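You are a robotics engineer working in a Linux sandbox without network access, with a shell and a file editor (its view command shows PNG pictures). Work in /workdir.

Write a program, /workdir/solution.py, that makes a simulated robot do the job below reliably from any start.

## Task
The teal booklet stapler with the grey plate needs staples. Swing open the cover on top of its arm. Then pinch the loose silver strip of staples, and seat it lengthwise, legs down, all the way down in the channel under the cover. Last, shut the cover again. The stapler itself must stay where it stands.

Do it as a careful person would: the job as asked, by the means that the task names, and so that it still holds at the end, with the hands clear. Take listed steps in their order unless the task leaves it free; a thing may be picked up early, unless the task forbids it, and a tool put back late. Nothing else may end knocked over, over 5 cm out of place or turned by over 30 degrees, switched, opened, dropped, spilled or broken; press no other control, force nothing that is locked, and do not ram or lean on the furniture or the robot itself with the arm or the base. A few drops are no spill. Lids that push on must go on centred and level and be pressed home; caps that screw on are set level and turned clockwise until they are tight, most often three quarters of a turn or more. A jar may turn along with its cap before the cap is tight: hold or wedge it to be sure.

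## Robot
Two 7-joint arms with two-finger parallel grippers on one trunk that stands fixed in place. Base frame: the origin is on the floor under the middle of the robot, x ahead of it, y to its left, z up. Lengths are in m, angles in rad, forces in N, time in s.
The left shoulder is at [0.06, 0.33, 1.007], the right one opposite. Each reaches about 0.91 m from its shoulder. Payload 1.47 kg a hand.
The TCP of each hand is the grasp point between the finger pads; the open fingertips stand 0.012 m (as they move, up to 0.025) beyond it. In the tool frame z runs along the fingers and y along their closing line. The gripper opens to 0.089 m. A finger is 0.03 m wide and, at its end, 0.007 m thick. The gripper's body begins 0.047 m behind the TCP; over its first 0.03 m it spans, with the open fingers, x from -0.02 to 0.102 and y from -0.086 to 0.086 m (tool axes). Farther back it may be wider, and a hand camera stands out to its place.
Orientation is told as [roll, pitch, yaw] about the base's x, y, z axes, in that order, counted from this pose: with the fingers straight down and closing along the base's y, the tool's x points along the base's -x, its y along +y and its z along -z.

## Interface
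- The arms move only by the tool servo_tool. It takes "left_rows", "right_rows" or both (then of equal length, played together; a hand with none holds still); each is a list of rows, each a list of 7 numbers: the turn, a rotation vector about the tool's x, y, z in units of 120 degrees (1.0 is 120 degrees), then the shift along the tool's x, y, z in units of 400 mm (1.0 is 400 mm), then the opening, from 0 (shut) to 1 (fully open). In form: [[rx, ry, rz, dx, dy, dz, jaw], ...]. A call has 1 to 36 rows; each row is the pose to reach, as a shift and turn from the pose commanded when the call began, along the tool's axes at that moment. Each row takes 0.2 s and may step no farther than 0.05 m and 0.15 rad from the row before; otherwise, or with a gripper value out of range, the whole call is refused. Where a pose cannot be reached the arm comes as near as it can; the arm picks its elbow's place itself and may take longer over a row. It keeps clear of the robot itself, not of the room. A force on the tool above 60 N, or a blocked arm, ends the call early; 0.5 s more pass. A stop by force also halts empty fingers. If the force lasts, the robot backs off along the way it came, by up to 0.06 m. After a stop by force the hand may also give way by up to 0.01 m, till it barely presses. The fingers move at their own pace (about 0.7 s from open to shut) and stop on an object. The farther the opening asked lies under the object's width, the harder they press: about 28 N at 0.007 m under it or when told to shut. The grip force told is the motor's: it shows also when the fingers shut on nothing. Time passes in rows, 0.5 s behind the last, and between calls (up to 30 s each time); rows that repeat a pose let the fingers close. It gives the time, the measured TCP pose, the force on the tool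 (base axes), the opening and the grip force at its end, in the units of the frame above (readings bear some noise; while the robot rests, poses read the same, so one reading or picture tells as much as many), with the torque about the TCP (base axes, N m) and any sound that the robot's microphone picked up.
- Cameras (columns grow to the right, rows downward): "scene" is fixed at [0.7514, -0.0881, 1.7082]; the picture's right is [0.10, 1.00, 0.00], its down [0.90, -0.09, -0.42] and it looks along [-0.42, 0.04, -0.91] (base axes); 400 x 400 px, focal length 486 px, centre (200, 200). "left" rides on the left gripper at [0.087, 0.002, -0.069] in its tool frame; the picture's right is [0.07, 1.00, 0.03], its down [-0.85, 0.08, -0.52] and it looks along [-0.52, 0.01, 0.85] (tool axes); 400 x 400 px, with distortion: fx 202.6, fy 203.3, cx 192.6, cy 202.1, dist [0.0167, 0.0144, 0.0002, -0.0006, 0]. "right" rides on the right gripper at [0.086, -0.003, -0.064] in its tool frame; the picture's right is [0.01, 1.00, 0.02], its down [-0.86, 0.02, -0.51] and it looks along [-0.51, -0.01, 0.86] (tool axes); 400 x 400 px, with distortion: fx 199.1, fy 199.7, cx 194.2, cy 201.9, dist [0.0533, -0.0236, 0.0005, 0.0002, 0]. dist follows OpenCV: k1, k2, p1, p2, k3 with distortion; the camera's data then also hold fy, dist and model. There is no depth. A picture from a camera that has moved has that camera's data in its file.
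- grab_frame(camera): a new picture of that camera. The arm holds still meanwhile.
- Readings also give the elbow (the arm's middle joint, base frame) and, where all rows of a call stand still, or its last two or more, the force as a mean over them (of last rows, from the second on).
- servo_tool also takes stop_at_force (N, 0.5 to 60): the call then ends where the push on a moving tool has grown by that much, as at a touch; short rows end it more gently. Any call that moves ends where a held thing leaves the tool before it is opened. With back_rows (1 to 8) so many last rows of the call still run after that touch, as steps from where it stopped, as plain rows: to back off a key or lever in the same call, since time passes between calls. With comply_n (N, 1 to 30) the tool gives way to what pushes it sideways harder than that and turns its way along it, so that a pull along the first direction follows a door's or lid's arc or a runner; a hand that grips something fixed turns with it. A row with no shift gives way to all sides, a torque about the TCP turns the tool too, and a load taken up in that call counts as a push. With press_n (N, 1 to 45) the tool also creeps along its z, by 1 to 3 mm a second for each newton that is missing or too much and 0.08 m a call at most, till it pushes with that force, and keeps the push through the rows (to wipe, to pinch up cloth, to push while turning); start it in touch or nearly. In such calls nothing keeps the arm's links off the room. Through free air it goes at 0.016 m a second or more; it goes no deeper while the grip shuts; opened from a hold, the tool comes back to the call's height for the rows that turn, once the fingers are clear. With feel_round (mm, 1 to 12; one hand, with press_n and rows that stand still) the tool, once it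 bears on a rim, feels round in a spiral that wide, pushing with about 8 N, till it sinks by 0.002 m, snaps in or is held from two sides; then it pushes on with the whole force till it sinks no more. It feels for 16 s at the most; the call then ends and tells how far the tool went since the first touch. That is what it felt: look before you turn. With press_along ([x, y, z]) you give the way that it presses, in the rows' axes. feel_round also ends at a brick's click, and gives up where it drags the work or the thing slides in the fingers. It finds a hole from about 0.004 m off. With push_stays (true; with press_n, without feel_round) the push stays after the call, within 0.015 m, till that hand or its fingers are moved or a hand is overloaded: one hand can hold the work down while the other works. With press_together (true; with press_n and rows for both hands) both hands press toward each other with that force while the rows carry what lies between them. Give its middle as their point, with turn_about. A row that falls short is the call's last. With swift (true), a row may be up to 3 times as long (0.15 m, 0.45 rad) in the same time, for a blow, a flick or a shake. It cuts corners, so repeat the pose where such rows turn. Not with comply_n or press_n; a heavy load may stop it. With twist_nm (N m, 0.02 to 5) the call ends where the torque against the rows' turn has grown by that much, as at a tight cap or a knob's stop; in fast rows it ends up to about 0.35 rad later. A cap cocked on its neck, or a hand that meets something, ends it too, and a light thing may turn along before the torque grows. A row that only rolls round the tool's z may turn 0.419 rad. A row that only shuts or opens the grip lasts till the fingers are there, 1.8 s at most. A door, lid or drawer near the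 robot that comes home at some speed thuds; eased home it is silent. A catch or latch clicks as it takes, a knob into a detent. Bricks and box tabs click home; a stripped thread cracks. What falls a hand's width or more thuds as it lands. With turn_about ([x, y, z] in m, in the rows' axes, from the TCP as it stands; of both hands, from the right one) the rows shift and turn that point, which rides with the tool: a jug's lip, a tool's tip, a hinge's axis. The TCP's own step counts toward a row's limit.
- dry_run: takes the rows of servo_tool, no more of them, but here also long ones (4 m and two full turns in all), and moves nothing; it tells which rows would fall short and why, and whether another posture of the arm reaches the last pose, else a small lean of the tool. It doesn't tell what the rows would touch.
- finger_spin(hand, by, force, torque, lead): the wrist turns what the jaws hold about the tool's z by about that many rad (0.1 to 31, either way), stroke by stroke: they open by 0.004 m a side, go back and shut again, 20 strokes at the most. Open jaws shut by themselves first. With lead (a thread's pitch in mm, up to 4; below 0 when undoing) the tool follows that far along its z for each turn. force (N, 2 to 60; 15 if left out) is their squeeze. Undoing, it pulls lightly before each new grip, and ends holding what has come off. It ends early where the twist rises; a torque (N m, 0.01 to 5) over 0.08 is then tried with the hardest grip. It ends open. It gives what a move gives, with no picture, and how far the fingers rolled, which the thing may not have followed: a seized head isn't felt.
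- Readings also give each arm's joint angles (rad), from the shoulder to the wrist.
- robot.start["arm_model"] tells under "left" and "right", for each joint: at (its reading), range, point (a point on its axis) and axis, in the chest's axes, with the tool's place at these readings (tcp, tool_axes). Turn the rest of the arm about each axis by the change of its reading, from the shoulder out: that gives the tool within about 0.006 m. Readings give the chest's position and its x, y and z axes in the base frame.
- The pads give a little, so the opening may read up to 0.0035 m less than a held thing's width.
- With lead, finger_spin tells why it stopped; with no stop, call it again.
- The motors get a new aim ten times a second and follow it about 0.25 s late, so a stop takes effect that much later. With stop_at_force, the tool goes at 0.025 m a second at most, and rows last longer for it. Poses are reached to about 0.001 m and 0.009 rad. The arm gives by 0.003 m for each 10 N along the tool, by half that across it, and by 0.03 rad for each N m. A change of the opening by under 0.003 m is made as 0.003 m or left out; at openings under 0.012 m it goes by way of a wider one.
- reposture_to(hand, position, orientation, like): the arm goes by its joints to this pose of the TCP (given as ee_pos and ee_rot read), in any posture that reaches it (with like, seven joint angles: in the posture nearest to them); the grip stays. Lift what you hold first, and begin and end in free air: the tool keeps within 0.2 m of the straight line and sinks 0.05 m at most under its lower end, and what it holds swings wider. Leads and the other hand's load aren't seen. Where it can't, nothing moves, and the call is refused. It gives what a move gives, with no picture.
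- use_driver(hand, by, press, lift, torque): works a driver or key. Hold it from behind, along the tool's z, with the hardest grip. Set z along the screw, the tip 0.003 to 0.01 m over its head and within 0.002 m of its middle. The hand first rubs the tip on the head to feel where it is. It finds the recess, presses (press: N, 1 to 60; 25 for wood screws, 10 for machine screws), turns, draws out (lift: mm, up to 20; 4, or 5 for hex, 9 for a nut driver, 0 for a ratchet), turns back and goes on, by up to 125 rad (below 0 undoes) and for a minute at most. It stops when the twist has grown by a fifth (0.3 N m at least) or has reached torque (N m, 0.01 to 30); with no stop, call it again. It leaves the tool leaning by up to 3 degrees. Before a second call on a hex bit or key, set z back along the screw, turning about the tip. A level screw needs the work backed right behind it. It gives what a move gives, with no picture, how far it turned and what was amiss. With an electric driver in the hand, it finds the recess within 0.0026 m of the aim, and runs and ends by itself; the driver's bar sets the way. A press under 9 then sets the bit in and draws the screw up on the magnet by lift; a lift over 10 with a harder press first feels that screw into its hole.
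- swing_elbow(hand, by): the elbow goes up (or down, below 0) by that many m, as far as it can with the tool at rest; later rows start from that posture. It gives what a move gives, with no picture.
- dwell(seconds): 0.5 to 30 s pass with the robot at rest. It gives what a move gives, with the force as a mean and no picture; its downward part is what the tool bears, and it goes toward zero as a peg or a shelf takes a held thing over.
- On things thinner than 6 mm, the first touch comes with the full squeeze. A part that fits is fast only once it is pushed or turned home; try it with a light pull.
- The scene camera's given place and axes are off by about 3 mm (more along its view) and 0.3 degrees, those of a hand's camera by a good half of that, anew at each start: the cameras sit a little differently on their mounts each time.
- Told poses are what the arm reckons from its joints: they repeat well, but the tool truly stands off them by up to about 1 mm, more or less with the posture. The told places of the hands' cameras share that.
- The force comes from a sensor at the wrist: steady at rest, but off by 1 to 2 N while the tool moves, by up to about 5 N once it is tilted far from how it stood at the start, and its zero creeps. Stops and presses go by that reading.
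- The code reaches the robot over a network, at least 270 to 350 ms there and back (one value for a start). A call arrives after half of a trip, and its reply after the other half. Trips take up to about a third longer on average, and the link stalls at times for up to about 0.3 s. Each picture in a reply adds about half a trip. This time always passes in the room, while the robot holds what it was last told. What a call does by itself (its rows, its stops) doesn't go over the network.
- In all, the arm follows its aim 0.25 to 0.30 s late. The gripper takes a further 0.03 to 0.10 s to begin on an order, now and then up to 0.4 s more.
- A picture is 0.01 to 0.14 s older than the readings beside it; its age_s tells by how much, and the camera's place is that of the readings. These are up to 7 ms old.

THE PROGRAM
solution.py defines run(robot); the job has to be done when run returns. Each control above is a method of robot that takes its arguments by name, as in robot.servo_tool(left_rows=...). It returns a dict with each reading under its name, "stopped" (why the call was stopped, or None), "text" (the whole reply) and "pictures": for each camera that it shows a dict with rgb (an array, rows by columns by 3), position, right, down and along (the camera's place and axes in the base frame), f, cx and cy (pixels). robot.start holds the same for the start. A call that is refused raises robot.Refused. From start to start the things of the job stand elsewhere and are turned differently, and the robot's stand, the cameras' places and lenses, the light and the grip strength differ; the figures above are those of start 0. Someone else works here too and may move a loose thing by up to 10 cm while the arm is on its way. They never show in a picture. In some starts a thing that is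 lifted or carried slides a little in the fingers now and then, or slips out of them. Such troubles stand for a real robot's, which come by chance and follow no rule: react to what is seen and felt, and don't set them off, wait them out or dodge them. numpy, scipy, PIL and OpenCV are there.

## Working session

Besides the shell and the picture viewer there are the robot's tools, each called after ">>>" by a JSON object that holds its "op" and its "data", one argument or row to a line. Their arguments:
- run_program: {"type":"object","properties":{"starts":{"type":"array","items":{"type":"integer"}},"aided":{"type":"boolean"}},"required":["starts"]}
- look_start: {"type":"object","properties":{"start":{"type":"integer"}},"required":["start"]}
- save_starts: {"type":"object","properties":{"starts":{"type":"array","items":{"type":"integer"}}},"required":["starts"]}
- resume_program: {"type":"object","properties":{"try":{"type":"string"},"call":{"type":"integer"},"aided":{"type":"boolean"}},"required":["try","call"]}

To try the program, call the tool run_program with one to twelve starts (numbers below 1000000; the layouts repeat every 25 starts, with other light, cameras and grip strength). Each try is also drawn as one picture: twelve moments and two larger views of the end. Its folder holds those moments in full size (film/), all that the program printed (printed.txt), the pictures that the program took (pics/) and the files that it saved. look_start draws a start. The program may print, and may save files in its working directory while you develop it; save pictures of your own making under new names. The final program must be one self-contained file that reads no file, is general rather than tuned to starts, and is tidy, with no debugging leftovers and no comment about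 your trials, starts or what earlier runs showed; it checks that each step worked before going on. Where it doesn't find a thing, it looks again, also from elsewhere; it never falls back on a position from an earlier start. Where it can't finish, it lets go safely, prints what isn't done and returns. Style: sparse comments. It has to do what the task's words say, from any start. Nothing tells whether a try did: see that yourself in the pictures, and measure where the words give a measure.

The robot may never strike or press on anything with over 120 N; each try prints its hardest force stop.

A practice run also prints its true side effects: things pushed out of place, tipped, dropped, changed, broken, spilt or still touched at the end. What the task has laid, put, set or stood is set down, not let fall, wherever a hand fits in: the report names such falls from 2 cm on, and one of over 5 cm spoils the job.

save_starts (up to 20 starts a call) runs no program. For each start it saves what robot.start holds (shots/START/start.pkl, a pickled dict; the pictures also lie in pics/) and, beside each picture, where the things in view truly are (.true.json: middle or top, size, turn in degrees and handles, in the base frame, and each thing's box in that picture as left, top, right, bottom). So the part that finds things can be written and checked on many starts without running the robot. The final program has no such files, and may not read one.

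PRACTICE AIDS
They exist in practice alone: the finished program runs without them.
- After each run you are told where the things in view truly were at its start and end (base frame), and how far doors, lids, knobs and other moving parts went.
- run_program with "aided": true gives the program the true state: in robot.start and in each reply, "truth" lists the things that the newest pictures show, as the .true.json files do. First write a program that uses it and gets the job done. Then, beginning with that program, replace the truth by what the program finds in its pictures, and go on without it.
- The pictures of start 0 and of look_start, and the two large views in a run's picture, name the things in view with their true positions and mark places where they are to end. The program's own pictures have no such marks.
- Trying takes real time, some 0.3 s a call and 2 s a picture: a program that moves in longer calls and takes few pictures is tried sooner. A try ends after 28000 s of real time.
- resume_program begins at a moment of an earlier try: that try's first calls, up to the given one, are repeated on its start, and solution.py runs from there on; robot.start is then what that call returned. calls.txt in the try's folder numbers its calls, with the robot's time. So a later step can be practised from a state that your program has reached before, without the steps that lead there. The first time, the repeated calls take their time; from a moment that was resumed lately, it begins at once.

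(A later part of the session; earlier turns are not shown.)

```bash
cd /workdir && cat src/e_hand.py && cat dev/ease.py dev/ease7.py dev/ed.py
```

```text
# ---------------------------------------------------------------- the hands

FULLY_OPEN, TIP, MOST_LAG = 0.0889, 0.0257, 0.033
HOME_JOINTS = np.radians([-48, -42, 15, 121, 19, 88, -35])
# The wrist and the forearm as balls: outward along the wrist's axis, toward the elbow, and radius.
ARM_BALLS = np.array([(-0.025, 0, 0.047), (0.055, 0, 0.047), (0.055, 0.065, 0.04), (0, 0.14, 0.05), (0, 0.22, 0.05)])


class Setback(Exception):
    """A step did not go as planned."""


def facing(heading, lean=0.0, roll=0.0):
    """Tool axes with the camera toward the heading, and the fingers leaning that way from straight down."""
    return turn(Z, heading) @ turn(Y, -lean) @ turn(X, roll + np.pi)


def pad_corner(width):
    """The lowest point of a leaning hand: midway between the corners of its pads."""
    return np.array([-0.015, 0.0, tip_length(width)])


def hand_balls(width):
    """The hand as balls: x, y, z in the tool's axes, and radius."""
    gap, tip = width / 2, tip_length(width)
    half = [(x, gap + 0.0035, tip - z, 0.0035) for x in (-0.012, 0, 0.012) for z in (0.003, 0.014, 0.026)]
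    half += [(-0.012, gap / 3, tip - 0.003, 0.0035), (0, gap + 0.006, tip - 0.025, 0.011),
             (0, gap + 0.009, tip - 0.05, 0.018), (0, gap + 0.025, tip - 0.07, 0.02), (0, 0.02, -0.085, 0.04),
             (0, 0.04, -0.157, 0.03)]
    body = [(0.08, 0, -0.068, 0.027), (-0.05, 0, -0.11, 0.02),
            (0, 0, -0.13, 0.045), (0, 0, -0.18, 0.05), (0, 0, -0.24, 0.05)]
    return np.vstack([half, np.multiply(half, [1, -1, 1, 1]), body])


class Hand:
    def __init__(self, robot, name):
        self.robot, self.name, self.mate = robot, name, None
        self.side = 1 if name == "left" else -1
        self.shoulder = np.array([0.06, 0.33 * self.side, 1.007])
        self.home = np.array([0.36, 0.42 * self.side, 1.17]), facing(0, 15 * DEG)
        self.mount_error, self.tare, self.clicked = np.zeros(3), np.zeros(3), False
        self.read(robot.start)
        self.aim, self.aim_rot, self.width = self.pos, self.rot, FULLY_OPEN

    def read(self, reply):
        self.pos = np.array(reply[self.name + "_ee_pos"], float)
        self.rot = Rotation.from_euler("xyz", reply[self.name + "_ee_rot"]).as_matrix() @ facing(np.pi)
        self.force = np.array(reply[self.name + "_wrist_force"], float)
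        self.opening, self.joints = reply[self.name + "_opening"], np.array(reply[self.name + "_joint angles"])

    def heed(self, reply):
        """Take in the readings after a move. A stop leaves both hands aiming where they are."""
        self.clicked |= "click" in reply["text"]
        for hand in (self, self.mate):
            hand.read(reply)
            if reply["stopped"]:
                hand.aim, hand.aim_rot = hand.pos, hand.rot
        if reply["stopped"]:
            raise Setback(reply["stopped"])

    def look(self):
        return View(self.robot.grab_frame(camera=self.name)["pictures"][self.name], self)

    def corner(self):
        return self.pos + self.rot @ pad_corner(self.opening)

    # The arm's shape

    def bearing(self, pos):
        return np.arctan2(pos[1] - self.shoulder[1], pos[0] - self.shoulder[0])

    def _way_to_shoulder(self, pos, rot):
        x, y, _ = (self.shoulder - pos) @ rot
        return np.arctan2(y, x)

    def slew(self):
        """How far the wrist stands round the tool from the shoulder's side."""
        return wrap(np.pi + self.side * self.joints[6] - self._way_to_shoulder(self.pos, self.rot))

    def wrist(self, pos, rot, slew=0.0):
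        """The wrist's place, the tool's axes turned with x toward it, and the way on to the raised elbow."""
        axes = rot @ turn(Z, self._way_to_shoulder(pos, rot) + slew)
        place = pos + axes @ (0.076, 0, -0.247)
        span = self.shoulder - place
        rise = np.sqrt(max(0.33 ** 2 - span @ span / 4, 0))
        return place, axes, unit(span / 2 + rise * unit(Z - span * span[2] / (span @ span)))

    def wrist_bend(self, pos, rot):
        """Below zero the wrist would have to flip over."""
        _, axes, onward = self.wrist(pos, rot)
        return np.arctan2(onward @ axes[:, 0], -onward @ axes[:, 2])

    def spare_reach(self, pos, rot):
        return 0.649 - np.linalg.norm(self.wrist(pos, rot)[0] - self.shoulder)

    def within_reach(self, pos, rot):
        """The place, drawn toward the shoulder as far as needed."""
        inward = -turn(Z, self.bearing(pos))[:, 0]
        places = (pos + gap * inward for gap in np.arange(0, 0.4, 0.002))
        return next((place for place in places if self.spare_reach(place, rot) > 0.004), pos)

    def balls(self, pos, rot, width, slews):
        """Centres and radii of balls that cover the hand and the forearm."""
        local = hand_balls(width)
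        centres = [pos + local[:, :3] @ rot.T]
        for place, axes, onward in (self.wrist(pos, rot, slew) for slew in slews):
            centres.append(place + ARM_BALLS[:, :2] @ [self.side * axes[:, 1], onward])
        return np.vstack(centres), np.r_[local[:, 3], np.tile(ARM_BALLS[:, 2], len(slews))]

    # Moving

    def _angles(self, pos, rot):
        heading, pitch, roll = Rotation.from_matrix(rot @ turn(X, np.pi)).as_euler("ZYX")
        middle = self.bearing(pos) - 0.2 * self.side
        return middle + wrap(heading - middle), -pitch, roll

    def path(self, stops, step=0.04, rows=1):
        """Poses on straight lines through the stops, turning the way that the wrist allows."""
        poses = [(self.aim, self.aim_rot)]
        for stop in stops:
            a, b = (np.r_[pose[0], self._angles(*pose)] for pose in (poses[-1], stop))
            heading, lean, roll = abs(b - a)[3:]
            count = int(max(np.linalg.norm((b - a)[:3]) / step, np.hypot(heading + roll, lean) / 0.13)) + 1
            poses += [(p[:3], facing(*p[3:])) for p in np.linspace(a, b, max(count, rows) + 1)[1:]]
        return poses[1:]

    def rows(self, poses):
        return [np.r_[Rotation.from_matrix(self.aim_rot.T @ rot).as_rotvec() / (120 * DEG),
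                      (pos - self.aim) @ self.aim_rot / 0.4, self.width / FULLY_OPEN].tolist() for pos, rot in poses]

    def can_follow(self, poses):
        return "fall short" not in self.robot.dry_run(**{self.name + "_rows": self.rows(poses)})["text"]

    def follow(self, poses):
        servo({self: poses})

    def move(self, pos, rot=None, step=0.04):
        self.follow(self.path([(pos, self.aim_rot if rot is None else rot)], step))

    def shift(self, by, step=0.04):
        """A move in free air, kept within reach."""
        self.move(self.within_reach(self.aim + by, self.aim_rot), step=step)

    def settle(self, pos, rot):
        """Move, then take out what the arm is off by."""
        self.move(pos, rot, step=0.01)
        for gain in (1.0, 0.6):
            if np.linalg.norm((pos - self.pos)[:2]) > 0.0006:
                self.move(self.aim + gain * (pos - self.pos))

    def raise_elbow(self):
        if abs(np.prod(np.sin(self.joints[1:3]))) > 0.4:
            with contextlib.suppress(self.robot.Refused):
                self.heed(self.robot.swing_elbow(hand=self.name, by=0.3))

    def unwind(self):
        """Go home from high up by the joints. A flipped wrist is first stretched out, so that it can turn back."""
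        if abs(self.joints[4]) > 90 * DEG:
            with contextlib.suppress(Setback):
                self.move(np.array([0.5, 0.46 * self.side, 1.3]), facing(0, 80 * DEG))
        self.reposture(*self.home, HOME_JOINTS)

    def turn_shoulder_over(self):
        """Take the same shape of the arm with the first and third joints half a turn away from their ends."""
        shoulder = wrap(self.joints[:3] * [1, -1, 1] + [np.pi, 0, np.pi])
        with contextlib.suppress(self.robot.Refused):
            self.reposture(self.aim, self.aim_rot, np.r_[shoulder, self.joints[3:]])

    def reposture(self, pos, rot, joints):
        angles = Rotation.from_matrix(rot @ facing(np.pi).T).as_euler("xyz")
        self.heed(self.robot.reposture_to(hand=self.name, position=pos.tolist(), orientation=angles.tolist(),
                                          like=joints.tolist()))
        self.aim, self.aim_rot = self.pos, self.rot

    # Gripping and feeling

    def grip(self, width):
        self.width = width
        self.follow([(self.aim, self.aim_rot)])

    def touch(self, shift, force=2.0, step=0.001):
        """Advance until something is felt; tells whether it was."""
        start, rot, way = self.aim, self.aim_rot, unit(shift)
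        try:
            servo({self: self.path([(start + shift, rot)], step)}, stop_at_force=force)
        except Setback as reason:
            if "force" not in str(reason):
                raise
            self.aim, self.aim_rot = start + way * ((self.pos - start) @ way), rot
            return True
        return False

    def push(self, force, briefly=False):
        """Tension the arm so that the tool pushes with about this force. It bears a great lag only briefly."""
        axes = turn(Z, self.bearing(self.pos))
        give = axes @ np.array([[0.6, 0, 0.34], [0, 0.5, 0], [0.34, 0, 0.83]]) @ axes.T / 1000
        lag = self.aim - self.pos + give @ (force + self.force - self.tare)
        lasting = unit(lag) * min(np.linalg.norm(lag), MOST_LAG)
        lags = 6 * briefly * [lag] + 4 * [lasting]
        self.follow(self.path([(self.pos + by, self.aim_rot) for by in lags], step=0.003))

    def bear_down(self, force):
        """Build up a downward push in steps, so that the fingertips do not skid."""
        for _ in range(4):
            felt = self.force[2] - self.tare[2]
            if felt < force - 4 and np.linalg.norm(self.aim - self.pos) < MOST_LAG - 0.002:
                self.push(-min(force, 1.5 * max(felt, 0) + 7) * Z)

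    def relax(self):
        if np.linalg.norm(self.aim - self.pos) > 0.003:
            self.move(self.pos, step=0.005)


def servo(paths, **options):
    """Play one path for each hand given."""
    leader = next(iter(paths))
    for first in range(0, len(paths[leader]), 36):
        parts = {hand: poses[first:first + 36] for hand, poses in paths.items()}
        rows = {hand.name + "_rows": hand.rows(part) for hand, part in parts.items()}
        reply = leader.robot.servo_tool(**rows, **options)
        leader.heed(reply)
        short = "out of reach" in reply["text"]
        for hand, part in parts.items():
            hand.aim, hand.aim_rot = (hand.pos, hand.rot) if short else part[-1]
        if short:
            raise Setback("a pose was out of reach")


def move_both(goals):
    rows = max(len(hand.path([goal])) for hand, goal in goals.items())
    servo({hand: hand.path([goal], rows=rows) for hand, goal in goals.items()})
from data import *
for f in sorted(glob.glob('/workdir/src/[e-f]_*.py')): exec(compile(open(f).read(),f,'exec'))
import re
S=pickle.load(open(sorted(glob.glob('/workdir/shots/*/start.pkl'))[0],'rb'))
def job_for(d):
    T=pickle.load(open(d+'/table.pkl','rb')); job=Job(types.SimpleNamespace(start=S)); job.stapler=T['stapler'].copy()
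    t=Table.__new__(Table); t.__dict__.update(T['table']); t.grid=Grid(*AREA,0.01)
    raised=(t.heights>0.025)&~np.any(over_stapler(job.stapler,t.grid.xy,0.035),0)
    t.gaps=ndimage.distance_transform_edt(~(raised[...,None]&(np.arange(-0.005,0.6,0.01)<t.heights[...,None])),sampling=0.01)
    job.table=t
    m=re.search(r"afar \[\('(\S+)', (\[[^\]]*\]), (\d+)",open(d+'/log.txt').read())
    job.leads=[Strip(float(m[1]),np.array(eval(m[2]))/1000,int(m[3])*DEG)]
    for h in job.hands: h.aim,h.aim_rot=h.home
    return job
if __name__=='__main__':
  last={}
  for f in sorted(glob.glob('/workdir/runs/*/table.pkl')): last[int(f.split('_start')[1].split('/')[0])%25]=os.path.dirname(f)
  for k,d in sorted(last.items()):
    job=job_for(d); out='%2d '%k
    job.stapler[4]=0; t=time.time()
    f=lambda m,h:'%.2f(%3d %2d %2d %2d)'%(m,h[0]*1000,h[1]*1000,h[2]/DEG+.1,h[3]/DEG+.1)
    out+='hold '+' '.join(f(*job.best_hold(h.mate,job.pinch_pose(0))) for h in job.hands)
    for h in job.hands:
        e,k=job.hook_ease(h); out+=' pry %.2f/%2d '%(e,k/DEG+.1)+f(*job.best_hold(h,job.hook_pose(h,k)))
    print(out); continue
    job.stapler[4]=97*DEG
    out+=' chan '+' | '.join(' '.join('%.2f'%job.channel_ease(h,l) for l in LEANS) for h in job.hands)
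    t=time.time(); G=job.grasps(job.leads[0]); t=time.time()-t
    out+=' g '+' '.join('%s%d/%d:%.2f'%(g.hand.name[0],wrap(g.heading)/DEG,g.lean/DEG+.1,g.merit) for g in G[:2])
    print(out)
  print(t)
from ease import *
ims=[]
for d in ('129_start602','130_start604','131_start609'):
    d='/workdir/runs/'+d; job=job_for(d); s=Strip(*pickle.load(open(d+'/strip.pkl','rb')))
    print(d, job.stapler, 'local',(s.foot-job.stapler[:3])@turn(Z,job.stapler[3]), (s.yaw-job.stapler[3])/DEG)
    for m,st,w,p in job.purchases(s): print('  %.2f'%m, st.hand.name, round(wrap(st.heading)/DEG), round(st.lean/DEG), '%.2f'%st.merit, w, np.round(p,2), np.round((st.pos+st.rot@pad_corner(w)-s.foot)*1000))
    for heading in ALL_ROUND+job.stapler[3]:
        shift=0.04*turn(Z,heading)[:,0]
        levels=floor_level(job.stapler,footprint(s)+np.linspace(0,shift[:2],30)[:,None])
        print(round(wrap(heading)/DEG),'up' if np.any(levels>levels[0]) else '', '' if job.far_from_edge(s.foot+shift,s) else 'edge',end='; ')
    print()
    im=cv2.applyColorMap(np.uint8(job.table.heights*900),cv2.COLORMAP_TURBO)[...,::-1].copy()
    im[np.any(over_stapler(job.stapler,job.table.grid.xy),0)]//=2
    i,j=np.int32(np.round((s.foot[:2]-job.table.grid.low)/0.01)); im[i,j]=255
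    ims.append(cv2.resize(im[::-1,::-1],None,fx=5,fy=5,interpolation=cv2.INTER_NEAREST))
save(ims,2)
def sub(a,b,f='/workdir/src/f_job.py'):
    s=open(f).read(); assert s.count(a)==1,(f,a,s.count(a))
    open(f,'w').write(s.replace(a,b))
```

```bash
cd /workdir && sed -n 310,375p src/f_job.py; cat src/c_table.py
```

```text
            reaches = worker.spare_reach(*self.pinch_pose(0)) > 0.015
            trust = 0.2 ** self.failures(worker, *self.pinch_pose(self.stapler[4], back=0.05))
            return self.best_hold(worker, self.pinch_pose(0))[0] * reaches * trust * (1 - 0.2 * worker.side)

        if self.catch_is_stiff and self.stapler[4] < 2 * DEG and any(map(pry_ease, self.hands)):
            self.pry_catch(max(self.hands, key=pry_ease))
        if self.stapler[4] < 88 * DEG:
            self.swing_up(max(self.hands, key=swing_ease))
        if self.stapler[4] < 88 * DEG:
            raise Setback("the cover did not stay open")

    # Getting hold of the strip

    def grasps(self, strip):
        """Ways to pinch the strip by its ends."""
        if np.ptp(floor_level(self.stapler, strip.foot[:2] + np.outer((-0.035, 0.035), turn(Z, strip.yaw)[:2, 0]))):
            return []
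        found, leans = [], LEANS[-1:] if strip.lie == LEGS_UP else LEANS
        for heading, lean in itertools.product(strip.yaw + np.array([90, -90]) * DEG, leans):
            behind, over = np.abs(bite(lean)) if ROLL[strip.lie] else bite(lean)
            for grasp in self.stances(strip.foot + turn(Z, heading) @ (-behind, 0, over), [heading], [lean], ASTRIDE):
                if ROLL[strip.lie]:
                    bonus = 2.0 * (self.rolled_from is not None and np.cos(heading - self.rolled_from) > 0)
                else:
                    ease = self.channel_ease(grasp.hand, lean)
                    bonus = 1.5 * (ease > 0) + ease - 0.3 * abs(lean - 43 * DEG)
                found.append(grasp._replace(merit=grasp.merit + bonus))
        return best_first(found)

    def handiness(self, strip):
        return max((grasp.merit for grasp in self.grasps(strip)), default=-1.0)

    def look_for_strip(self, lead, height, radius):
        point = lead.foot + height * Z
        stances = [grasp._replace(pos=grasp.pos + height * Z) for grasp in self.grasps(lead) if height < 0.1]
        stances += self.stances(point, ALL_ROUND, [0, 0.3], FULLY_OPEN)
        for stance in stances:
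            if self.room(stance.hand, stance.pos, stance.rot, FULLY_OPEN) > 0.005:
                view = self.hover(stance, 0.0, FULLY_OPEN).look()
                strip = strip_from_near(view, self.table, self.stapler, lead.foot, radius)
                if strip.score < 0.55:
                    self.shun(stance)
                return strip
        return lead._replace(score=0.0)

    def sight_strip(self):
        """Look from near at each place where the strip may lie, and round it."""
        while self.leads:
            lead = self.leads[0]
            strip = self.look_for_strip(lead, 0.06, 0.03) if lead.score > 0 else lead
            if strip.score < 0.55:
                strip = self.look_for_strip(lead, 0.19, 0.13)
                if 0.3 < strip.score < 0.55:
                    strip = self.look_for_strip(strip, 0.06, 0.03)
            if strip.score >= 0.55:
                self.leads = [strip]
                return strip
            self.leads.pop(0)
        raise Setback("the strip was not found")

    def purchases(self, strip):
        """Ways to move the strip sideways: merit, stance, opening, and the way that it is pushed, if any."""
        axes = turn(Z, strip.yaw)
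        for (x, y, heading, width, merit), end, side in itertools.product(PURCHASES, (1, -1), (1, -1)):
            push = axes @ (-end * (x > LENGTH / 2), -side * (y > 0), 0)
            spot, headings = strip.foot + axes @ (end * x, side * y, 0.006), strip.yaw + heading + ALL_ROUND[::6]


# ---------------------------------------------------------------- the table and what stands on it

AREA = (0.25, -0.65), (0.95, 0.65)


def top_views(views, points):
    rgb, seen = zip(*(view.colours(points) for view in views))
    return np.array(rgb), np.array(seen)


def table_height(views):
    """The level at which the pictures agree best."""
    grid = Grid((0.42, -0.3), (0.78, 0.3), 0.004)

    def disagreement(z):
        rgb, seen = top_views(views, grid.at(z))
        logs = np.log(rgb.sum(-1) + 20)
        detail = logs - ndimage.uniform_filter(logs, (1, 7, 7))
        seen = ndimage.minimum_filter(seen, (1, 7, 7))
        seen &= seen.sum(0) > 1
        return np.minimum(abs(detail - (detail * seen).sum(0) / np.maximum(seen.sum(0), 1)), 0.1)[seen].mean()

    rough = min(np.arange(0.70, 0.92, 0.005), key=disagreement)
    return min(rough + np.arange(-0.004, 0.0041, 0.001), key=disagreement)


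def stapler_guesses(views, table, count=3):
    """Poses where a pale square has something teal behind it."""
    grid = Grid(*AREA, 0.005)
    rgb, seen = top_views(views, grid.at(table + PLATE_TOP - FOOT))
    top = masked_median(rgb, seen[..., None]).astype(np.float32)
    pale = np.log(top.min(-1) + 10)
    pale = np.clip((pale - np.median(pale[seen.sum(0) > 2])) / 0.4, 0, 1)
    teal = ((tealness(rgb) * seen).sum(0) / np.maximum(seen.sum(0), 1)).astype(np.float32)
    square = [(-0.03, 0.09, -0.075, 0.075, 1), (0.102, 0.12, -0.08, 0.08, -0.2),
              (-0.06, 0.1, 0.085, 0.1, -0.2), (-0.06, 0.1, -0.1, -0.085, -0.2),
              (-0.085, -0.067, 0.03, 0.08, -0.1), (-0.085, -0.067, -0.08, -0.03, -0.1)]
    bar = [(-0.16, -0.065, -0.02, 0.02, 1), (-0.16, 0.0, 0.05, 0.08, -0.3), (-0.16, 0.0, -0.08, -0.05, -0.3)]
    yaws = np.arange(-180, 180, 4) * DEG
    scores = np.array([cv2.filter2D(pale, -1, patch_kernel(square, yaw, grid.step))
                       + cv2.filter2D(teal, -1, patch_kernel(bar, yaw, grid.step)) for yaw in yaws])
    for _ in range(count):
        k, i, j = np.unravel_index(np.argmax(scores), scores.shape)
        scores[:, np.linalg.norm(grid.xy - grid.xy[i, j], axis=-1) < 0.06] = -1
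        yield np.array([*(grid.xy[i, j] - 0.15 * turn(Z, yaws[k])[:2, 0]), table - FOOT, yaws[k], 0.0])


class Table:
    """The table's level, its colour and the plate's in each camera, and how high things stand on it."""

    def __init__(self, views, stapler):
        self.z = stapler[2] + FOOT
        self.wood, self.grey = {}, {}
        around = Grid(stapler[:2] - [0.0, 0.3], stapler[:2] + [0.25, 0.3], 0.005).at(self.z)
        plate = stapler[:3] + Grid((0.13, -0.07), (0.24, 0.07), 0.005).at(PLATE_TOP) @ turn(Z, stapler[3]).T
        for hand in {view.hand for view in views}:
            for colours, points in ((self.wood, around), (self.grey, plate)):
                rgb, seen = top_views([view for view in views if view.hand == hand], points)
                colours[hand] = np.median(rgb[seen], 0) if seen.any() else np.full(3, 200.0)
        self.grid = Grid(*AREA, 0.01)
        self.heights = self._relief(views)
        raised = (self.heights > 0.025) & ~np.any(over_stapler(stapler, self.grid.xy, 0.035), 0)
        solid = raised[..., None] & (np.arange(-0.005, 0.6, self.grid.step) < self.heights[..., None])
        self.gaps = ndimage.distance_transform_edt(~solid, sampling=self.grid.step)
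        rgb, seen = top_views(views, self.grid.at(self.z))
        grey, off = (masked_median(np.array(a), seen) for a in zip(*map(self.greyness, views, rgb)))
        self.wooden = (abs(grey) < 0.5) & (off < 0.4) & seen.any(0) & ~raised

    def distance(self, points):
        """How far the points are from everything on the table but the stapler."""
        cells = (points - [*self.grid.low, self.z]) / self.grid.step
        return ndimage.map_coordinates(self.gaps, cells.T, order=1, mode="nearest")

    def bare(self, point):
        """The share of bare wood round a point."""
        return self.wooden[np.linalg.norm(self.grid.xy - point[:2], axis=-1) < 0.04].sum() / 50

    def greyness(self, view, rgb):
        """Colour as a step from wood (0) to grey (1), and how far it lies off that line."""
        wood = chroma(self.wood[view.hand])
        span = chroma(self.grey[view.hand]) - wood
        tint = (chroma(rgb) - wood) / np.linalg.norm(span)
        return tint @ unit(span), np.linalg.norm(np.cross(tint, unit(span)), axis=-1)

    def _relief(self, views):
        """Stereo between the pictures; a spot counts where several of them find it raised."""
        plan = Grid(np.subtract(AREA[0], 0.1), np.add(AREA[1], 0.1), 0.005)
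        rgb, seen = top_views(views, plan.at(self.z))
        woods = np.array([self.wood[view.hand] for view in views], np.float32)[:, None, None]
        looks = 2 * (chroma(rgb) - chroma(woods)) + np.log((rgb + 20) / (woods + 20))
        looks -= 0.6 * ndimage.uniform_filter(looks * seen[..., None], (1, 9, 9, 1))
        looks = np.concatenate([looks, seen[..., None]], -1).astype(np.float32)
        levels = np.r_[-self.z, -0.65, -0.5, -0.35, -0.2, -0.1, np.arange(0, 0.285, 0.01)]
        support = np.zeros((len(levels), *self.grid.xy.shape[:2]), int)
        eyes = np.array([view.origin - [*plan.low, self.z] for view in views])

        def mismatch(own, others, level):
            total, weight = 0.0, 1e-6
            for other in others:
                mine, theirs = 1 - level / eyes[[own, other], 2]
                shift = (eyes[own] * (1 - mine) - eyes[other] * (1 - theirs))[1::-1] / plan.step
                moved = cv2.warpAffine(looks[other], np.c_[np.eye(2) * mine, shift] / theirs, seen.shape[:0:-1],
                                       flags=cv2.INTER_LINEAR | cv2.WARP_INVERSE_MAP)
                both = ((moved[..., 3] > 0.99) & seen[own]).astype(np.float32)
                miss = cv2.transform(cv2.absdiff(moved, looks[own]), np.array([[1, 1, 1, 0]]) / 3)
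                total, weight = total + np.minimum(miss, 0.4) * both, weight + both
            total, weight = cv2.blur(total, (7, 7)), cv2.blur(weight, (7, 7))
            return np.where(weight > 1.7, total / weight, float(level != 0))

        for own, eye in enumerate(eyes):
            others = np.argsort(np.linalg.norm(eyes - eye, axis=1))[1:6]
            costs = np.array([mismatch(own, others, level) for level in levels])
            best = costs.argmin(0)
            raised = costs.min(0) < np.minimum(0.75 * costs[levels <= 0].min(0) - 0.012, 0.25)
            raised &= seen[own] & (best < len(levels) - 1)
            xy = eye[:2] + (plan.xy[raised] - plan.low - eye[:2]) * (1 - levels[best[raised], None] / eye[2])
            cells = np.c_[best[raised], (xy + plan.low - self.grid.low) / self.grid.step]
            counts = np.histogramdd(cells, [np.arange(n + 1) - 0.5 for n in support.shape])[0]
            support += ndimage.uniform_filter(counts, 3) * 27 > 4.5
        return ((support > 2) * np.maximum(levels, 0)[:, None, None]).max(0)
```

```bash
cd /workdir && cat src/a_geom.py src/b_stapler.py src/d_strip.py
```

```text
"""Load the teal booklet stapler: open its cover, seat the strip of staples, shut the cover."""
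import collections
import contextlib
import copy
import itertools

import cv2
import numpy as np
from scipy import ndimage, optimize, spatial
from scipy.spatial.transform import Rotation

X, Y, Z = np.eye(3)
DEG = np.pi / 180


# ---------------------------------------------------------------- geometry and pictures

def turn(axis, angle):
    return Rotation.from_rotvec(np.multiply(axis, angle)).as_matrix()


def wrap(angle, period=2 * np.pi):
    return (angle + period / 2) % period - period / 2


def unit(v):
    return v / np.maximum(np.linalg.norm(v, axis=-1, keepdims=True), 1e-12)


def corners(low, high):
    return np.array(list(itertools.product(*zip(low, high))), float)


def tip_length(opening):
    """How far the fingertips stand beyond the TCP."""
    return np.interp(opening, [0.025, 0.045, 0.06, 0.072, 0.089], [0.0255, 0.0242, 0.0216, 0.0186, 0.0125])


def sample(image, uv):
    """Bilinear lookup, zero outside the picture."""
    flat = uv.reshape(-1, 2).astype(np.float32)
    count = len(flat)
    padded = np.pad(flat, ((0, 1024 - count % 1024), (0, 0))).reshape(-1, 1024, 2)
    values = cv2.remap(image, padded, None, cv2.INTER_LINEAR)
    return values.reshape(-1, *image.shape[2:])[:count].reshape(*uv.shape[:-1], *image.shape[2:])


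def chroma(rgb):
    logs = np.log(rgb + 6.0)
    return logs - logs.mean(-1, keepdims=True)


class View:
    """A picture of a hand's camera, with the fingers masked out."""

    def __init__(self, picture, hand):
        self.hand = hand.name
        self.rgb = np.asarray(picture["rgb"], np.float32)
        self.tcp, self.tool, self.opening = hand.pos, hand.rot, hand.opening
        self.origin = np.array(picture["position"], float) + hand.rot @ hand.mount_error
        u, _, v = np.linalg.svd([picture["right"], picture["down"], picture["along"]])
        self.axes = u @ v
        self.focal = np.array([picture["f"], picture.get("fy", picture["f"])])
        self.centre = np.array([picture["cx"], picture["cy"]])
        self.dist = picture.get("dist", np.zeros(5))
        self.clear = self._clear_of_hand()

    def _clear_of_hand(self):
        hidden = np.ones(self.rgb.shape[:2], np.uint8)
        hidden[1:-1, 1:-1] = 0
        gap, tip = self.opening / 2, tip_length(self.opening)
        pad = corners((-0.015, gap, tip - 0.04), (0.015, gap + 0.007, tip))
        knuckle = corners((-0.011, gap + 0.003, tip - 0.055), (0.011, gap + 0.015, tip - 0.014))
        link = np.vstack([corners((-0.018, gap, tip - 0.06), (0.018, gap + 0.021, tip - 0.044)),
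                          corners((-0.018, 0.012, -0.085), (0.018, 0.06, -0.06))])
        body = corners((0.02, 0.0, -0.07), (0.038, 0.06, -0.052))
        for part, side in itertools.product((pad, knuckle, link, body), (1, -1)):
            uv = self.project(self.tcp + (part * [1, side, 1]) @ self.tool.T, limit=np.inf)
            cv2.fillConvexPoly(hidden, cv2.convexHull(np.round(uv).astype(np.int32)), 1)
        return 1.0 - cv2.dilate(hidden, np.ones((9, 9))).astype(np.float32)

    def project(self, points, limit=2.4):
        local = (points - self.origin) @ self.axes.T
        xy = local[..., :2] / np.maximum(local[..., 2:], 1e-3)
        x, y = xy[..., 0], xy[..., 1]
        outside = x * x + y * y > limit
        r2 = np.minimum(x * x + y * y, 2.4)
        k1, k2, p1, p2, k3 = self.dist
        gain = 1 + r2 * (k1 + r2 * (k2 + r2 * k3))
        bent = np.stack([x * gain + 2 * p1 * x * y + p2 * (r2 + 2 * x * x),
                         y * gain + 2 * p2 * x * y + p1 * (r2 + 2 * y * y)], -1)
        return np.where(outside[..., None], -999.0, bent * self.focal + self.centre)

    def colours(self, points):
        """The colours at these points, and which of the points are in sight."""
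        uv = self.project(points)
        return sample(self.rgb, uv), sample(self.clear, uv) > 0.99


class Grid:
    """A level raster in the base frame."""

    def __init__(self, low, high, step):
        self.low, self.step = np.array(low, float), step
        self.xy = np.stack(np.meshgrid(*(np.arange(a, b, step) for a, b in zip(low, high)), indexing="ij"), -1)

    def at(self, z):
        return np.dstack([self.xy, np.full(self.xy.shape[:2], z)])

    def lookup(self, raster, points):
        return sample(raster.astype(np.float32), ((points[..., :2] - self.low) / self.step)[..., ::-1])


def masked_median(values, seen):
    """Median over the first axis, counting only what is seen."""
    ordered = np.sort(np.where(seen, values, np.inf), axis=0)
    count = np.broadcast_to(seen, values.shape).sum(0)
    middle = np.stack([np.maximum(count - 1, 0) // 2, count // 2])
    return np.where(count > 0, np.take_along_axis(ordered, middle, 0).mean(0), 0.0)


def patch_kernel(patches, yaw, step):
    """A filter that averages over weighted rectangles (x0, x1, y0, y1, weight) turned by yaw."""
    reach = max(np.hypot(max(-p[0], p[1]), max(-p[2], p[3])) for p in patches)
    ticks = np.arange(-int(reach / step) - 1, int(reach / step) + 2) * step
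    x, y = np.moveaxis(np.stack(np.meshgrid(ticks, ticks, indexing="ij"), -1) @ turn(Z, yaw)[:2, :2], -1, 0)
    kernel = np.zeros(x.shape, np.float32)
    for x0, x1, y0, y1, weight in patches:
        inside = np.clip(np.minimum.reduce([x - x0, x1 - x, y - y0, y1 - y]) / step + 0.5, 0, 1)
        kernel += weight * inside / inside.sum()
    return kernel


# ---------------------------------------------------------------- the stapler

# Its frame has the origin on the cover's hinge and x toward the plate. The arm slopes up from there.
SLOPE = 11 * DEG
FOOT, PLATE_TOP, RIM, FLOOR = -0.048, -0.0375, -0.0072, -0.017
PLATE = (0.0875, 0.2475, -0.08, 0.08)
# Parts: what carries it, colour, low corner, high corner, radius of its edges.
PARTS = [
    ("base", "grey", (0.0875, -0.08, -0.0418), (0.2475, 0.08, PLATE_TOP), 0.001),
    ("base", "teal", (0.1106, -0.08, PLATE_TOP), (0.115, 0.08, -0.0313), 0.001),
    ("base", "teal", (-0.0125, -0.0222, -0.046), (0.0875, 0.0222, -0.038), 0.002),
    ("base", "teal", (-0.0097, 0.0176, -0.045), (0.0314, 0.0218, 0.0135), 0.001),
    ("base", "teal", (-0.0097, -0.0218, -0.045), (0.0314, -0.0176, 0.0135), 0.001),
    ("arm", "steel", (0.0, -0.012, -0.02), (0.145, 0.012, RIM), 0.001),
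    ("cover", "teal", (0.0, -0.0155, -0.004), (0.155, 0.0155, 0.0065), 0.004),
]
ARM, COVER = 5, 6
# For each colour: the backgrounds that it stands out from, and the mix of red, green and blue that shows it.
CONTRASTS = {"teal": (["room", "grey"], [-1, 0.7, 0.3]), "grey": (["room"], [0, 0.1, 0.3]), "steel": ([], None)}


def part_axes(pose):
    """A pose is the hinge's x, y, z, the heading and the cover's angle."""
    base = turn(Z, pose[3])
    return {"base": base, "arm": base @ turn(Y, -SLOPE), "cover": base @ turn(Y, -SLOPE - pose[4])}


def over_stapler(pose, xy, margin=0.0):
    """Which points lie over the plate, and which over the base or the arm."""
    x, y = np.moveaxis((xy - pose[:2]) @ turn(Z, pose[3])[:2, :2], -1, 0)
    plate = (x > PLATE[0] - margin) & (x < PLATE[1] + margin) & (abs(y) < PLATE[3] + margin)
    return plate, (x > -0.013 - margin) & (x < 0.155 + margin) & (abs(y) < 0.022 + margin)


def floor_level(pose, xy):
    """How high over the table the plate, its guide or the base stands at these points."""
    local = (xy - pose[:2]) @ turn(Z, pose[3])[:2, :2]
    return np.max([np.all((local > low[:2]) & (local < high[:2]), -1) * (high[2] - FOOT)
                   for carrier, _, low, high, _ in PARTS if carrier == "base"], 0)


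def stapler_distance(pose, points):
    local = {carrier: (points - pose[:3]) @ axes for carrier, axes in part_axes(pose).items()}
    return np.min([np.linalg.norm(local[carrier] - np.clip(local[carrier], low, high), axis=-1)
                   for carrier, _, low, high, _ in PARTS], 0)


def first_hit(pose, eye, points):
    """The index of the part that each ray meets first, or -1."""
    axes, depths = part_axes(pose), []
    for carrier, _, low, high, _ in PARTS:
        start, ray = (eye - pose[:3]) @ axes[carrier], unit(points - eye) @ axes[carrier] + 1e-12
        a, b = (low - start) / ray, (high - start) / ray
        enter, leave = np.minimum(a, b).max(-1), np.maximum(a, b).min(-1)
        depths.append(np.where((enter < leave) & (enter > 0), enter, np.inf))
    return np.where(np.isfinite(np.min(depths, 0)), np.argmin(depths, 0), -1)


def outline(pose, eye, index):
    """Points on a part's outline, with the edge's direction and its outward normal, in the carrier's axes."""
    carrier, _, low, high, radius = PARTS[index]
    low, high = np.add(low, radius), np.subtract(high, radius)
    eye = (eye - pose[:3]) @ part_axes(pose)[carrier]
    rows = [np.zeros((0, 3, 3))]
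    for k, a, b in itertools.product(range(3), (-1, 1), (-1, 1)):
        i, j = (k + 1) % 3, (k + 2) % 3
        ticks = np.arange(low[k] + 0.004, high[k] - 0.003, 0.003)
        points = np.zeros((len(ticks), 3))
        points[:, k], points[:, i], points[:, j] = ticks, (high if a > 0 else low)[i], (high if b > 0 else low)[j]
        if len(ticks):
            normal = unit(np.cross(np.eye(3)[k], points[0] - eye))
            normal *= np.sign(a * normal[i] + b * normal[j])
            if a * normal[i] > 0 and b * normal[j] > 0:
                rows.append(np.stack(np.broadcast_arrays(points + radius * normal, np.eye(3)[k], normal), 1))
    return np.concatenate(rows)


def find_edges(view, points, along, outward, weights, reach):
    """Look across each edge for the steepest fall of a colour mix: pixel found, normal, strength."""
    uv = view.project(points)
    tangent = unit(view.project(points + 1e-4 * along) - uv)
    normal = tangent[:, ::-1] * [1, -1]
    normal *= np.sign(np.sum(normal * (view.project(points + 1e-4 * outward) - uv), 1))[:, None]
    offsets = np.arange(-reach - 2, reach + 2.1, 0.5)
    line = uv[:, None] + offsets[:, None] * normal[:, None]
    rgb = np.mean([sample(view.rgb, line + s * tangent[:, None]) for s in (-1.2, 0, 1.2)], 0)
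    fall = -ndimage.gaussian_filter1d(rgb @ weights, 1.5, axis=1, order=1, mode="nearest") * 2
    best = np.argmax((fall * (1 - 0.5 * (offsets / reach) ** 2))[:, 4:-4], 1) + 4
    before, peak, after = (fall[np.arange(len(uv)), best + s] for s in (-1, 0, 1))
    shift = offsets[best] + 0.25 * (after - before) / np.maximum(2 * peak - before - after, 1e-6)
    good = (sample(view.clear, line).min(1) > 0.99) & (peak >= before) & (peak >= after)
    return uv + np.clip(shift, -reach, reach)[:, None] * normal, normal, np.where(good, peak, 0.0)


def match_outline(view, pose, reach):
    """Pair the visible outline of each part with edges in the picture."""
    axes, matches = part_axes(pose), []
    colours = np.array([part[1] for part in PARTS] + ["room"])
    for index, (carrier, colour, _, _, radius) in enumerate(PARTS):
        local = outline(pose, view.origin, index)
        points, along, outward = np.moveaxis(local @ axes[carrier].T, 1, 0)
        points = points + pose[:3]
        pixel = np.linalg.norm(points - view.origin, axis=1, keepdims=True) / view.focal[0]
        backgrounds, weights = CONTRASTS[colour]
        keep = (first_hit(pose, view.origin, points - 0.0012 * outward) == index) & view.colours(points)[1]
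        for gap in (0.3, 1.5, 3.0):
            beyond = points + (0.42 * radius + gap * pixel) * outward
            keep &= np.isin(colours[first_hit(pose, view.origin, beyond)], backgrounds)
        if keep.any():
            found = find_edges(view, points[keep], along[keep], outward[keep], weights, reach)
            matches.append((view, index, local[keep, 0], *found))
    return matches


def edge_errors(pose, matches):
    axes = part_axes(pose)
    return np.concatenate([np.sum((view.project(pose[:3] + local @ axes[PARTS[index][0]].T) - uv) * normal, 1)
                           for view, index, local, uv, normal, _ in matches])


def fit_stapler(views, guess, slack, reaches=(7, 5, 3, 2.5)):
    """Fit the model's outline to the pictures. Returns the pose and the share of the outline that agrees."""
    pose, agreement = np.array(guess, float), 0.0
    for reach in reaches:
        matches = [match for view in views for match in match_outline(view, pose, reach)]
        if not matches:
            return pose, 0.0
        trust = np.clip(np.concatenate([match[-1] for match in matches]) / 6 - 0.3, 0, 1)
        for width in np.array([1.0, 0.5, 0.3, 0.2, 0.2]) * reach:
            errors = edge_errors(pose, matches)
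            slopes = np.stack([edge_errors(pose + step, matches) - errors for step in 1e-5 * np.eye(5)], 1) / 1e-5
            weighted = slopes.T * (trust * (abs(errors) < 50) / (1 + (errors / width) ** 2) ** 2) / 10
            prior = np.diag(1 / np.square(slack))
            pose -= np.linalg.solve(weighted @ slopes + prior, weighted @ errors + prior @ (pose - guess))
        agreement = np.mean((trust > 0) & (abs(edge_errors(pose, matches)) < 1.5))
    return pose, agreement


def tealness(rgb):
    red, green, blue = np.moveaxis(chroma(rgb), -1, 0)
    return np.clip(np.minimum.reduce([green - red, blue - red + 0.1, green - blue + 0.3]) / 0.15, 0, 1)


def cover_angle(views, pose):
    """The angle at which the cover lies over the most teal."""
    spots = np.array(list(itertools.product(np.linspace(0.05, 0.152, 18), (-0.012, 0, 0.012), (-0.004, 0.004))))
    angles, scores = np.arange(0, 102) * DEG, []
    for angle in angles:
        points = pose[:3] + spots @ part_axes([*pose[:4], angle])["cover"].T
        values = np.concatenate([tealness(rgb[seen]) for rgb, seen in (view.colours(points) for view in views)])
        scores.append((values.sum() + 10) / (len(values) + 20))
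    return angles[np.argmax(ndimage.gaussian_filter1d(scores, 1.0, mode="nearest"))]


def mount_offset(views):
    """How far the camera sits from its told place (tool axes), judged by where it sees its own finger pads."""
    view = copy.copy(views[0])
    view.rgb, view.clear = np.mean([v.rgb for v in views], 0), np.ones_like(view.clear)
    gap, tip = view.opening / 2, tip_length(view.opening)
    edges = [((-0.01, gap, tip - 0.0015), (0.01, gap, tip - 0.0015), (0, -1, 1)),
             ((-0.0145, gap, tip - 0.022), (-0.0145, gap, tip - 0.005), (-1, -1, 0)),
             ((0.015, gap + 0.0075, tip - 0.009), (0.015, gap + 0.0075, tip - 0.003), (1, 1, 0)),
             ((0.0145, gap + 0.0035, tip - 0.001), (0.0145, gap + 0.0055, tip - 0.001), (1, 0, 1))]
    local = np.array([np.array([point, unit(np.subtract(end, start)), outward]) * [1, side, 1]
                      for start, end, outward in edges for side in (1, -1) for point in np.linspace(start, end, 8)])
    points, along, outward = np.moveaxis(local @ view.tool.T, 1, 0)
    uv, normal, strength = find_edges(view, view.tcp + points, along, outward, [-0.3, -0.4, -0.3], 8)

    def errors(offset):
        miss = np.sum((view.project(view.tcp + points - view.tool @ offset) - uv) * normal, 1)
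        return np.r_[miss * np.clip(strength / 8, 0, 1), offset / 0.002]

    return optimize.least_squares(errors, np.zeros(3), loss="soft_l1", x_scale=0.001).x


# ---------------------------------------------------------------- the strip of staples

LENGTH, WIDTH, HEIGHT = 0.052, 0.013, 0.006
LEGS_DOWN, ON_SIDE, LEGS_UP = "legs down", "on its side", "legs up"
Strip = collections.namedtuple("Strip", "score foot yaw lie", defaults=[0.0, LEGS_DOWN])


def footprint(strip):
    spots = np.array(list(itertools.product(np.linspace(-0.027, 0.027, 19), (-0.007, 0.007))))
    return strip.foot[:2] + spots @ turn(Z, strip.yaw)[:2, :2].T


def best_places(rate, grid, z, count):
    """The places and headings that a function of the heading rates best."""
    yaws = np.arange(0, 180, 4) * DEG
    best, heading = np.full(grid.xy.shape[:2], -1.0), np.zeros(grid.xy.shape[:2])
    for yaw in yaws:
        score = rate(yaw)
        heading[score > best] = yaw
        best = np.maximum(best, score)
    found = []
    for _ in range(count):
        cell = np.unravel_index(np.argmax(best), best.shape)
        found.append(Strip(best[cell], np.array([*grid.xy[cell], z]), heading[cell]))
        best[np.linalg.norm(grid.xy - grid.xy[cell], axis=-1) < 0.05] = -1
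    return found


def patch_means(image, patches, yaw, step):
    image = image.astype(np.float32)
    return np.array([cv2.filter2D(image, -1, patch_kernel([(*patch, 1)], yaw, step)) for patch in patches])


def strips_from_afar(views, table, stapler, count=4):
    """Small grey bars on bare wood, the likeliest first."""
    grid = Grid((0.33, -0.55), (0.88, 0.6), 0.002)
    rgb, seen = top_views(views, grid.at(table.z + HEIGHT))
    grey, off = (masked_median(np.array(a), seen) for a in zip(*map(table.greyness, views, rgb)))
    silver = np.clip(np.minimum(grey, 2.6 - grey) - 2 * np.maximum(off - 0.45, 0), -0.2, 1)
    silver[np.any(over_stapler(stapler, grid.xy, 0.003), 0)] = -1
    strange = np.minimum(np.maximum(grey, off - 0.3), 1.5)
    a, b = LENGTH / 2, WIDTH / 2
    inner = [(0.002 - a, 0, -0.0045, 0.0045), (0, a - 0.002, -0.0045, 0.0045)]
    outer = [(-a, a, b + 0.002, b + 0.008), (-a, a, -b - 0.008, -b - 0.002),
             (a + 0.002, a + 0.01, -b, b), (-a - 0.01, -a - 0.002, -b, b)]

    def rate(yaw):
        around = patch_means(strange, outer, yaw, grid.step)
        return patch_means(silver, inner, yaw, grid.step).min(0) - 0.5 * around.max(0) - 0.5 * around.mean(0)

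    return best_places(rate, grid, table.z, count)


def strip_outline(view, table, stapler, grid, z, size, allowed):
    """The plain patch that is edged all round like the top of the strip, lying at level z."""
    rgb, seen = view.colours(grid.at(z + size[1]))
    looks = np.log(rgb + 12) + 2 * chroma(rgb)
    slopes = np.stack([ndimage.gaussian_filter(looks, (0.9, 0.9, 0), order) for order in ((1, 0, 0), (0, 1, 0))], -1)
    hidden = np.isin(first_hit(stapler, view.origin, grid.at(z + size[1])), [ARM, COVER])
    seen = ndimage.binary_erosion(seen & ~hidden, iterations=3)
    busy = np.where(seen, np.tanh(np.linalg.norm(slopes, axis=(-1, -2)) / 0.1), 0.7)
    grey, off = table.greyness(view, rgb)
    a, b, rim = LENGTH / 2, size[0] / 2, 0.0008
    core = [(0.004 - a, a - 0.004, -max(b - 0.0035, rim), max(b - 0.0035, rim))]
    sides = [(x0, x1, y - rim, y + rim) for y in (-b, b) for x0, x1 in ((0.001 - a, 0), (0, a - 0.001))]
    ends = [(x - rim, x + rim, 0.001 - b, b - 0.001) for x in (-a, a)]
    beside = [(-a, a, y - 0.002, y + 0.002) for y in (-b - 0.005, b + 0.005)]
    by_the_guide = (grid.xy - stapler[:2]) @ turn(Z, stapler[3])[:2, 0] < 0.13

    def rate(yaw):
        along, across = np.moveaxis(np.linalg.norm(slopes @ turn(Z, yaw)[:2, :2], axis=-2), -1, 0)
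        edges = np.concatenate([patch_means(np.where(seen, np.tanh((p - q) / 0.05), 0.3), patches, yaw, grid.step)
                                for p, q, patches in ((across, along, sides), (along, across, ends))])
        score = 0.5 * edges.min(0) + 0.5 * edges.mean(0) - 0.5 * patch_means(busy, core, yaw, grid.step)[0]
        score -= patch_means(np.clip(np.maximum(off - 0.7, grey - 2.2), 0, 0.5), core, yaw, grid.step)[0]
        if z == table.z:
            inside, *around = patch_means(grey, core + beside, yaw, grid.step)
            score -= np.clip(0.35 - inside + np.min(around, 0), 0, 0.3)
        else:
            # On the plate the strip's edges are faint, and those of the guide pass for them.
            score = 2.5 * score - 0.25 - 0.7 * by_the_guide * (abs(np.cos(yaw - stapler[3])) < 0.3)
        return np.where(allowed, score, -1)

    return best_places(rate, grid, z, 1)[0]


def top_colours(view, strip, height, spots):
    """The colours at spots (along, across) of the strip's top."""
    rgb, seen = view.colours(strip.foot + height * Z + spots @ turn(Z, strip.yaw)[:, :2].T)
    return np.log(rgb + 12) + 2 * chroma(rgb), seen


def sharpen(view, strip, size):
    """Shift and turn the outline until the steps of colour across it are greatest."""
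    a, b = LENGTH / 2, size[0] / 2
    edges = [((x - 0.005, y), (x + 0.005, y), (0, 1)) for x in (-0.018, -0.006, 0.006, 0.018) for y in (-b, b)]
    edges += [((x, 0.001 - b), (x, b - 0.001), (1, 0)) for x in (-a, a)]
    spots = np.array([[np.linspace(start, end, 12) + np.multiply(across, gap) for start, end, across in edges]
                      for gap in (-0.0006, 0.0006)])

    def moved(change):
        return strip._replace(foot=strip.foot + [change[0], change[1], 0], yaw=strip.yaw + change[2] / a)

    def blur(change):
        looks, seen = top_colours(view, moved(change), size[1], spots)
        steps = ((looks[0] - looks[1]) * seen.all(0)[..., None]).mean(1)
        return -np.sqrt(np.linalg.norm(steps, axis=-1) + 0.02).sum()

    simplex = np.vstack([np.zeros(3), 0.0005 * np.eye(3)])
    return moved(optimize.fmin(blur, simplex[0], initial_simplex=simplex, xtol=2e-5, ftol=1e-3, disp=False))


def groove(view, strip, side):
    """How plainly a dark line runs just inside one side of the strip, as it does when the legs point up."""
    edge, span = np.abs(side) @ [[LENGTH / 2, 0.004], [WIDTH / 2, 0.018]]
    inward, along = np.linspace(edge - 0.007, edge, 29), np.linspace(-span, span, 15)
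    spots = inward[:, None, None] * side + along[:, None] * side[::-1]
    profile = top_colours(view, strip, HEIGHT, spots)[0].mean((1, 2))
    return np.max(np.minimum(np.maximum.accumulate(profile), np.maximum.accumulate(profile[::-1])[::-1]) - profile)


def strip_from_near(view, table, stapler, centre, radius):
    """The best match within a radius: flat or on its side, on the table or on the plate."""
    grid = Grid(centre[:2] - radius - 0.035, centre[:2] + radius + 0.035, 0.001)
    plate, base = over_stapler(stapler, grid.xy)
    near = (np.linalg.norm(grid.xy - centre[:2], axis=-1) < radius) & ~base
    floors = [(table.z, near & ~plate), (table.z + PLATE_TOP - FOOT, near & over_stapler(stapler, grid.xy, -0.003)[0])]
    sizes = {LEGS_DOWN: (WIDTH, HEIGHT), ON_SIDE: (HEIGHT, WIDTH)}
    found = [strip_outline(view, table, stapler, grid, z, size, allowed)._replace(lie=lie)
             for z, allowed in floors if allowed.any() for lie, size in sizes.items()]
    strip = max(found + [Strip(-1.0, centre)], key=lambda strip: strip.score)
    return sharpen(view, strip, sizes[strip.lie])
```

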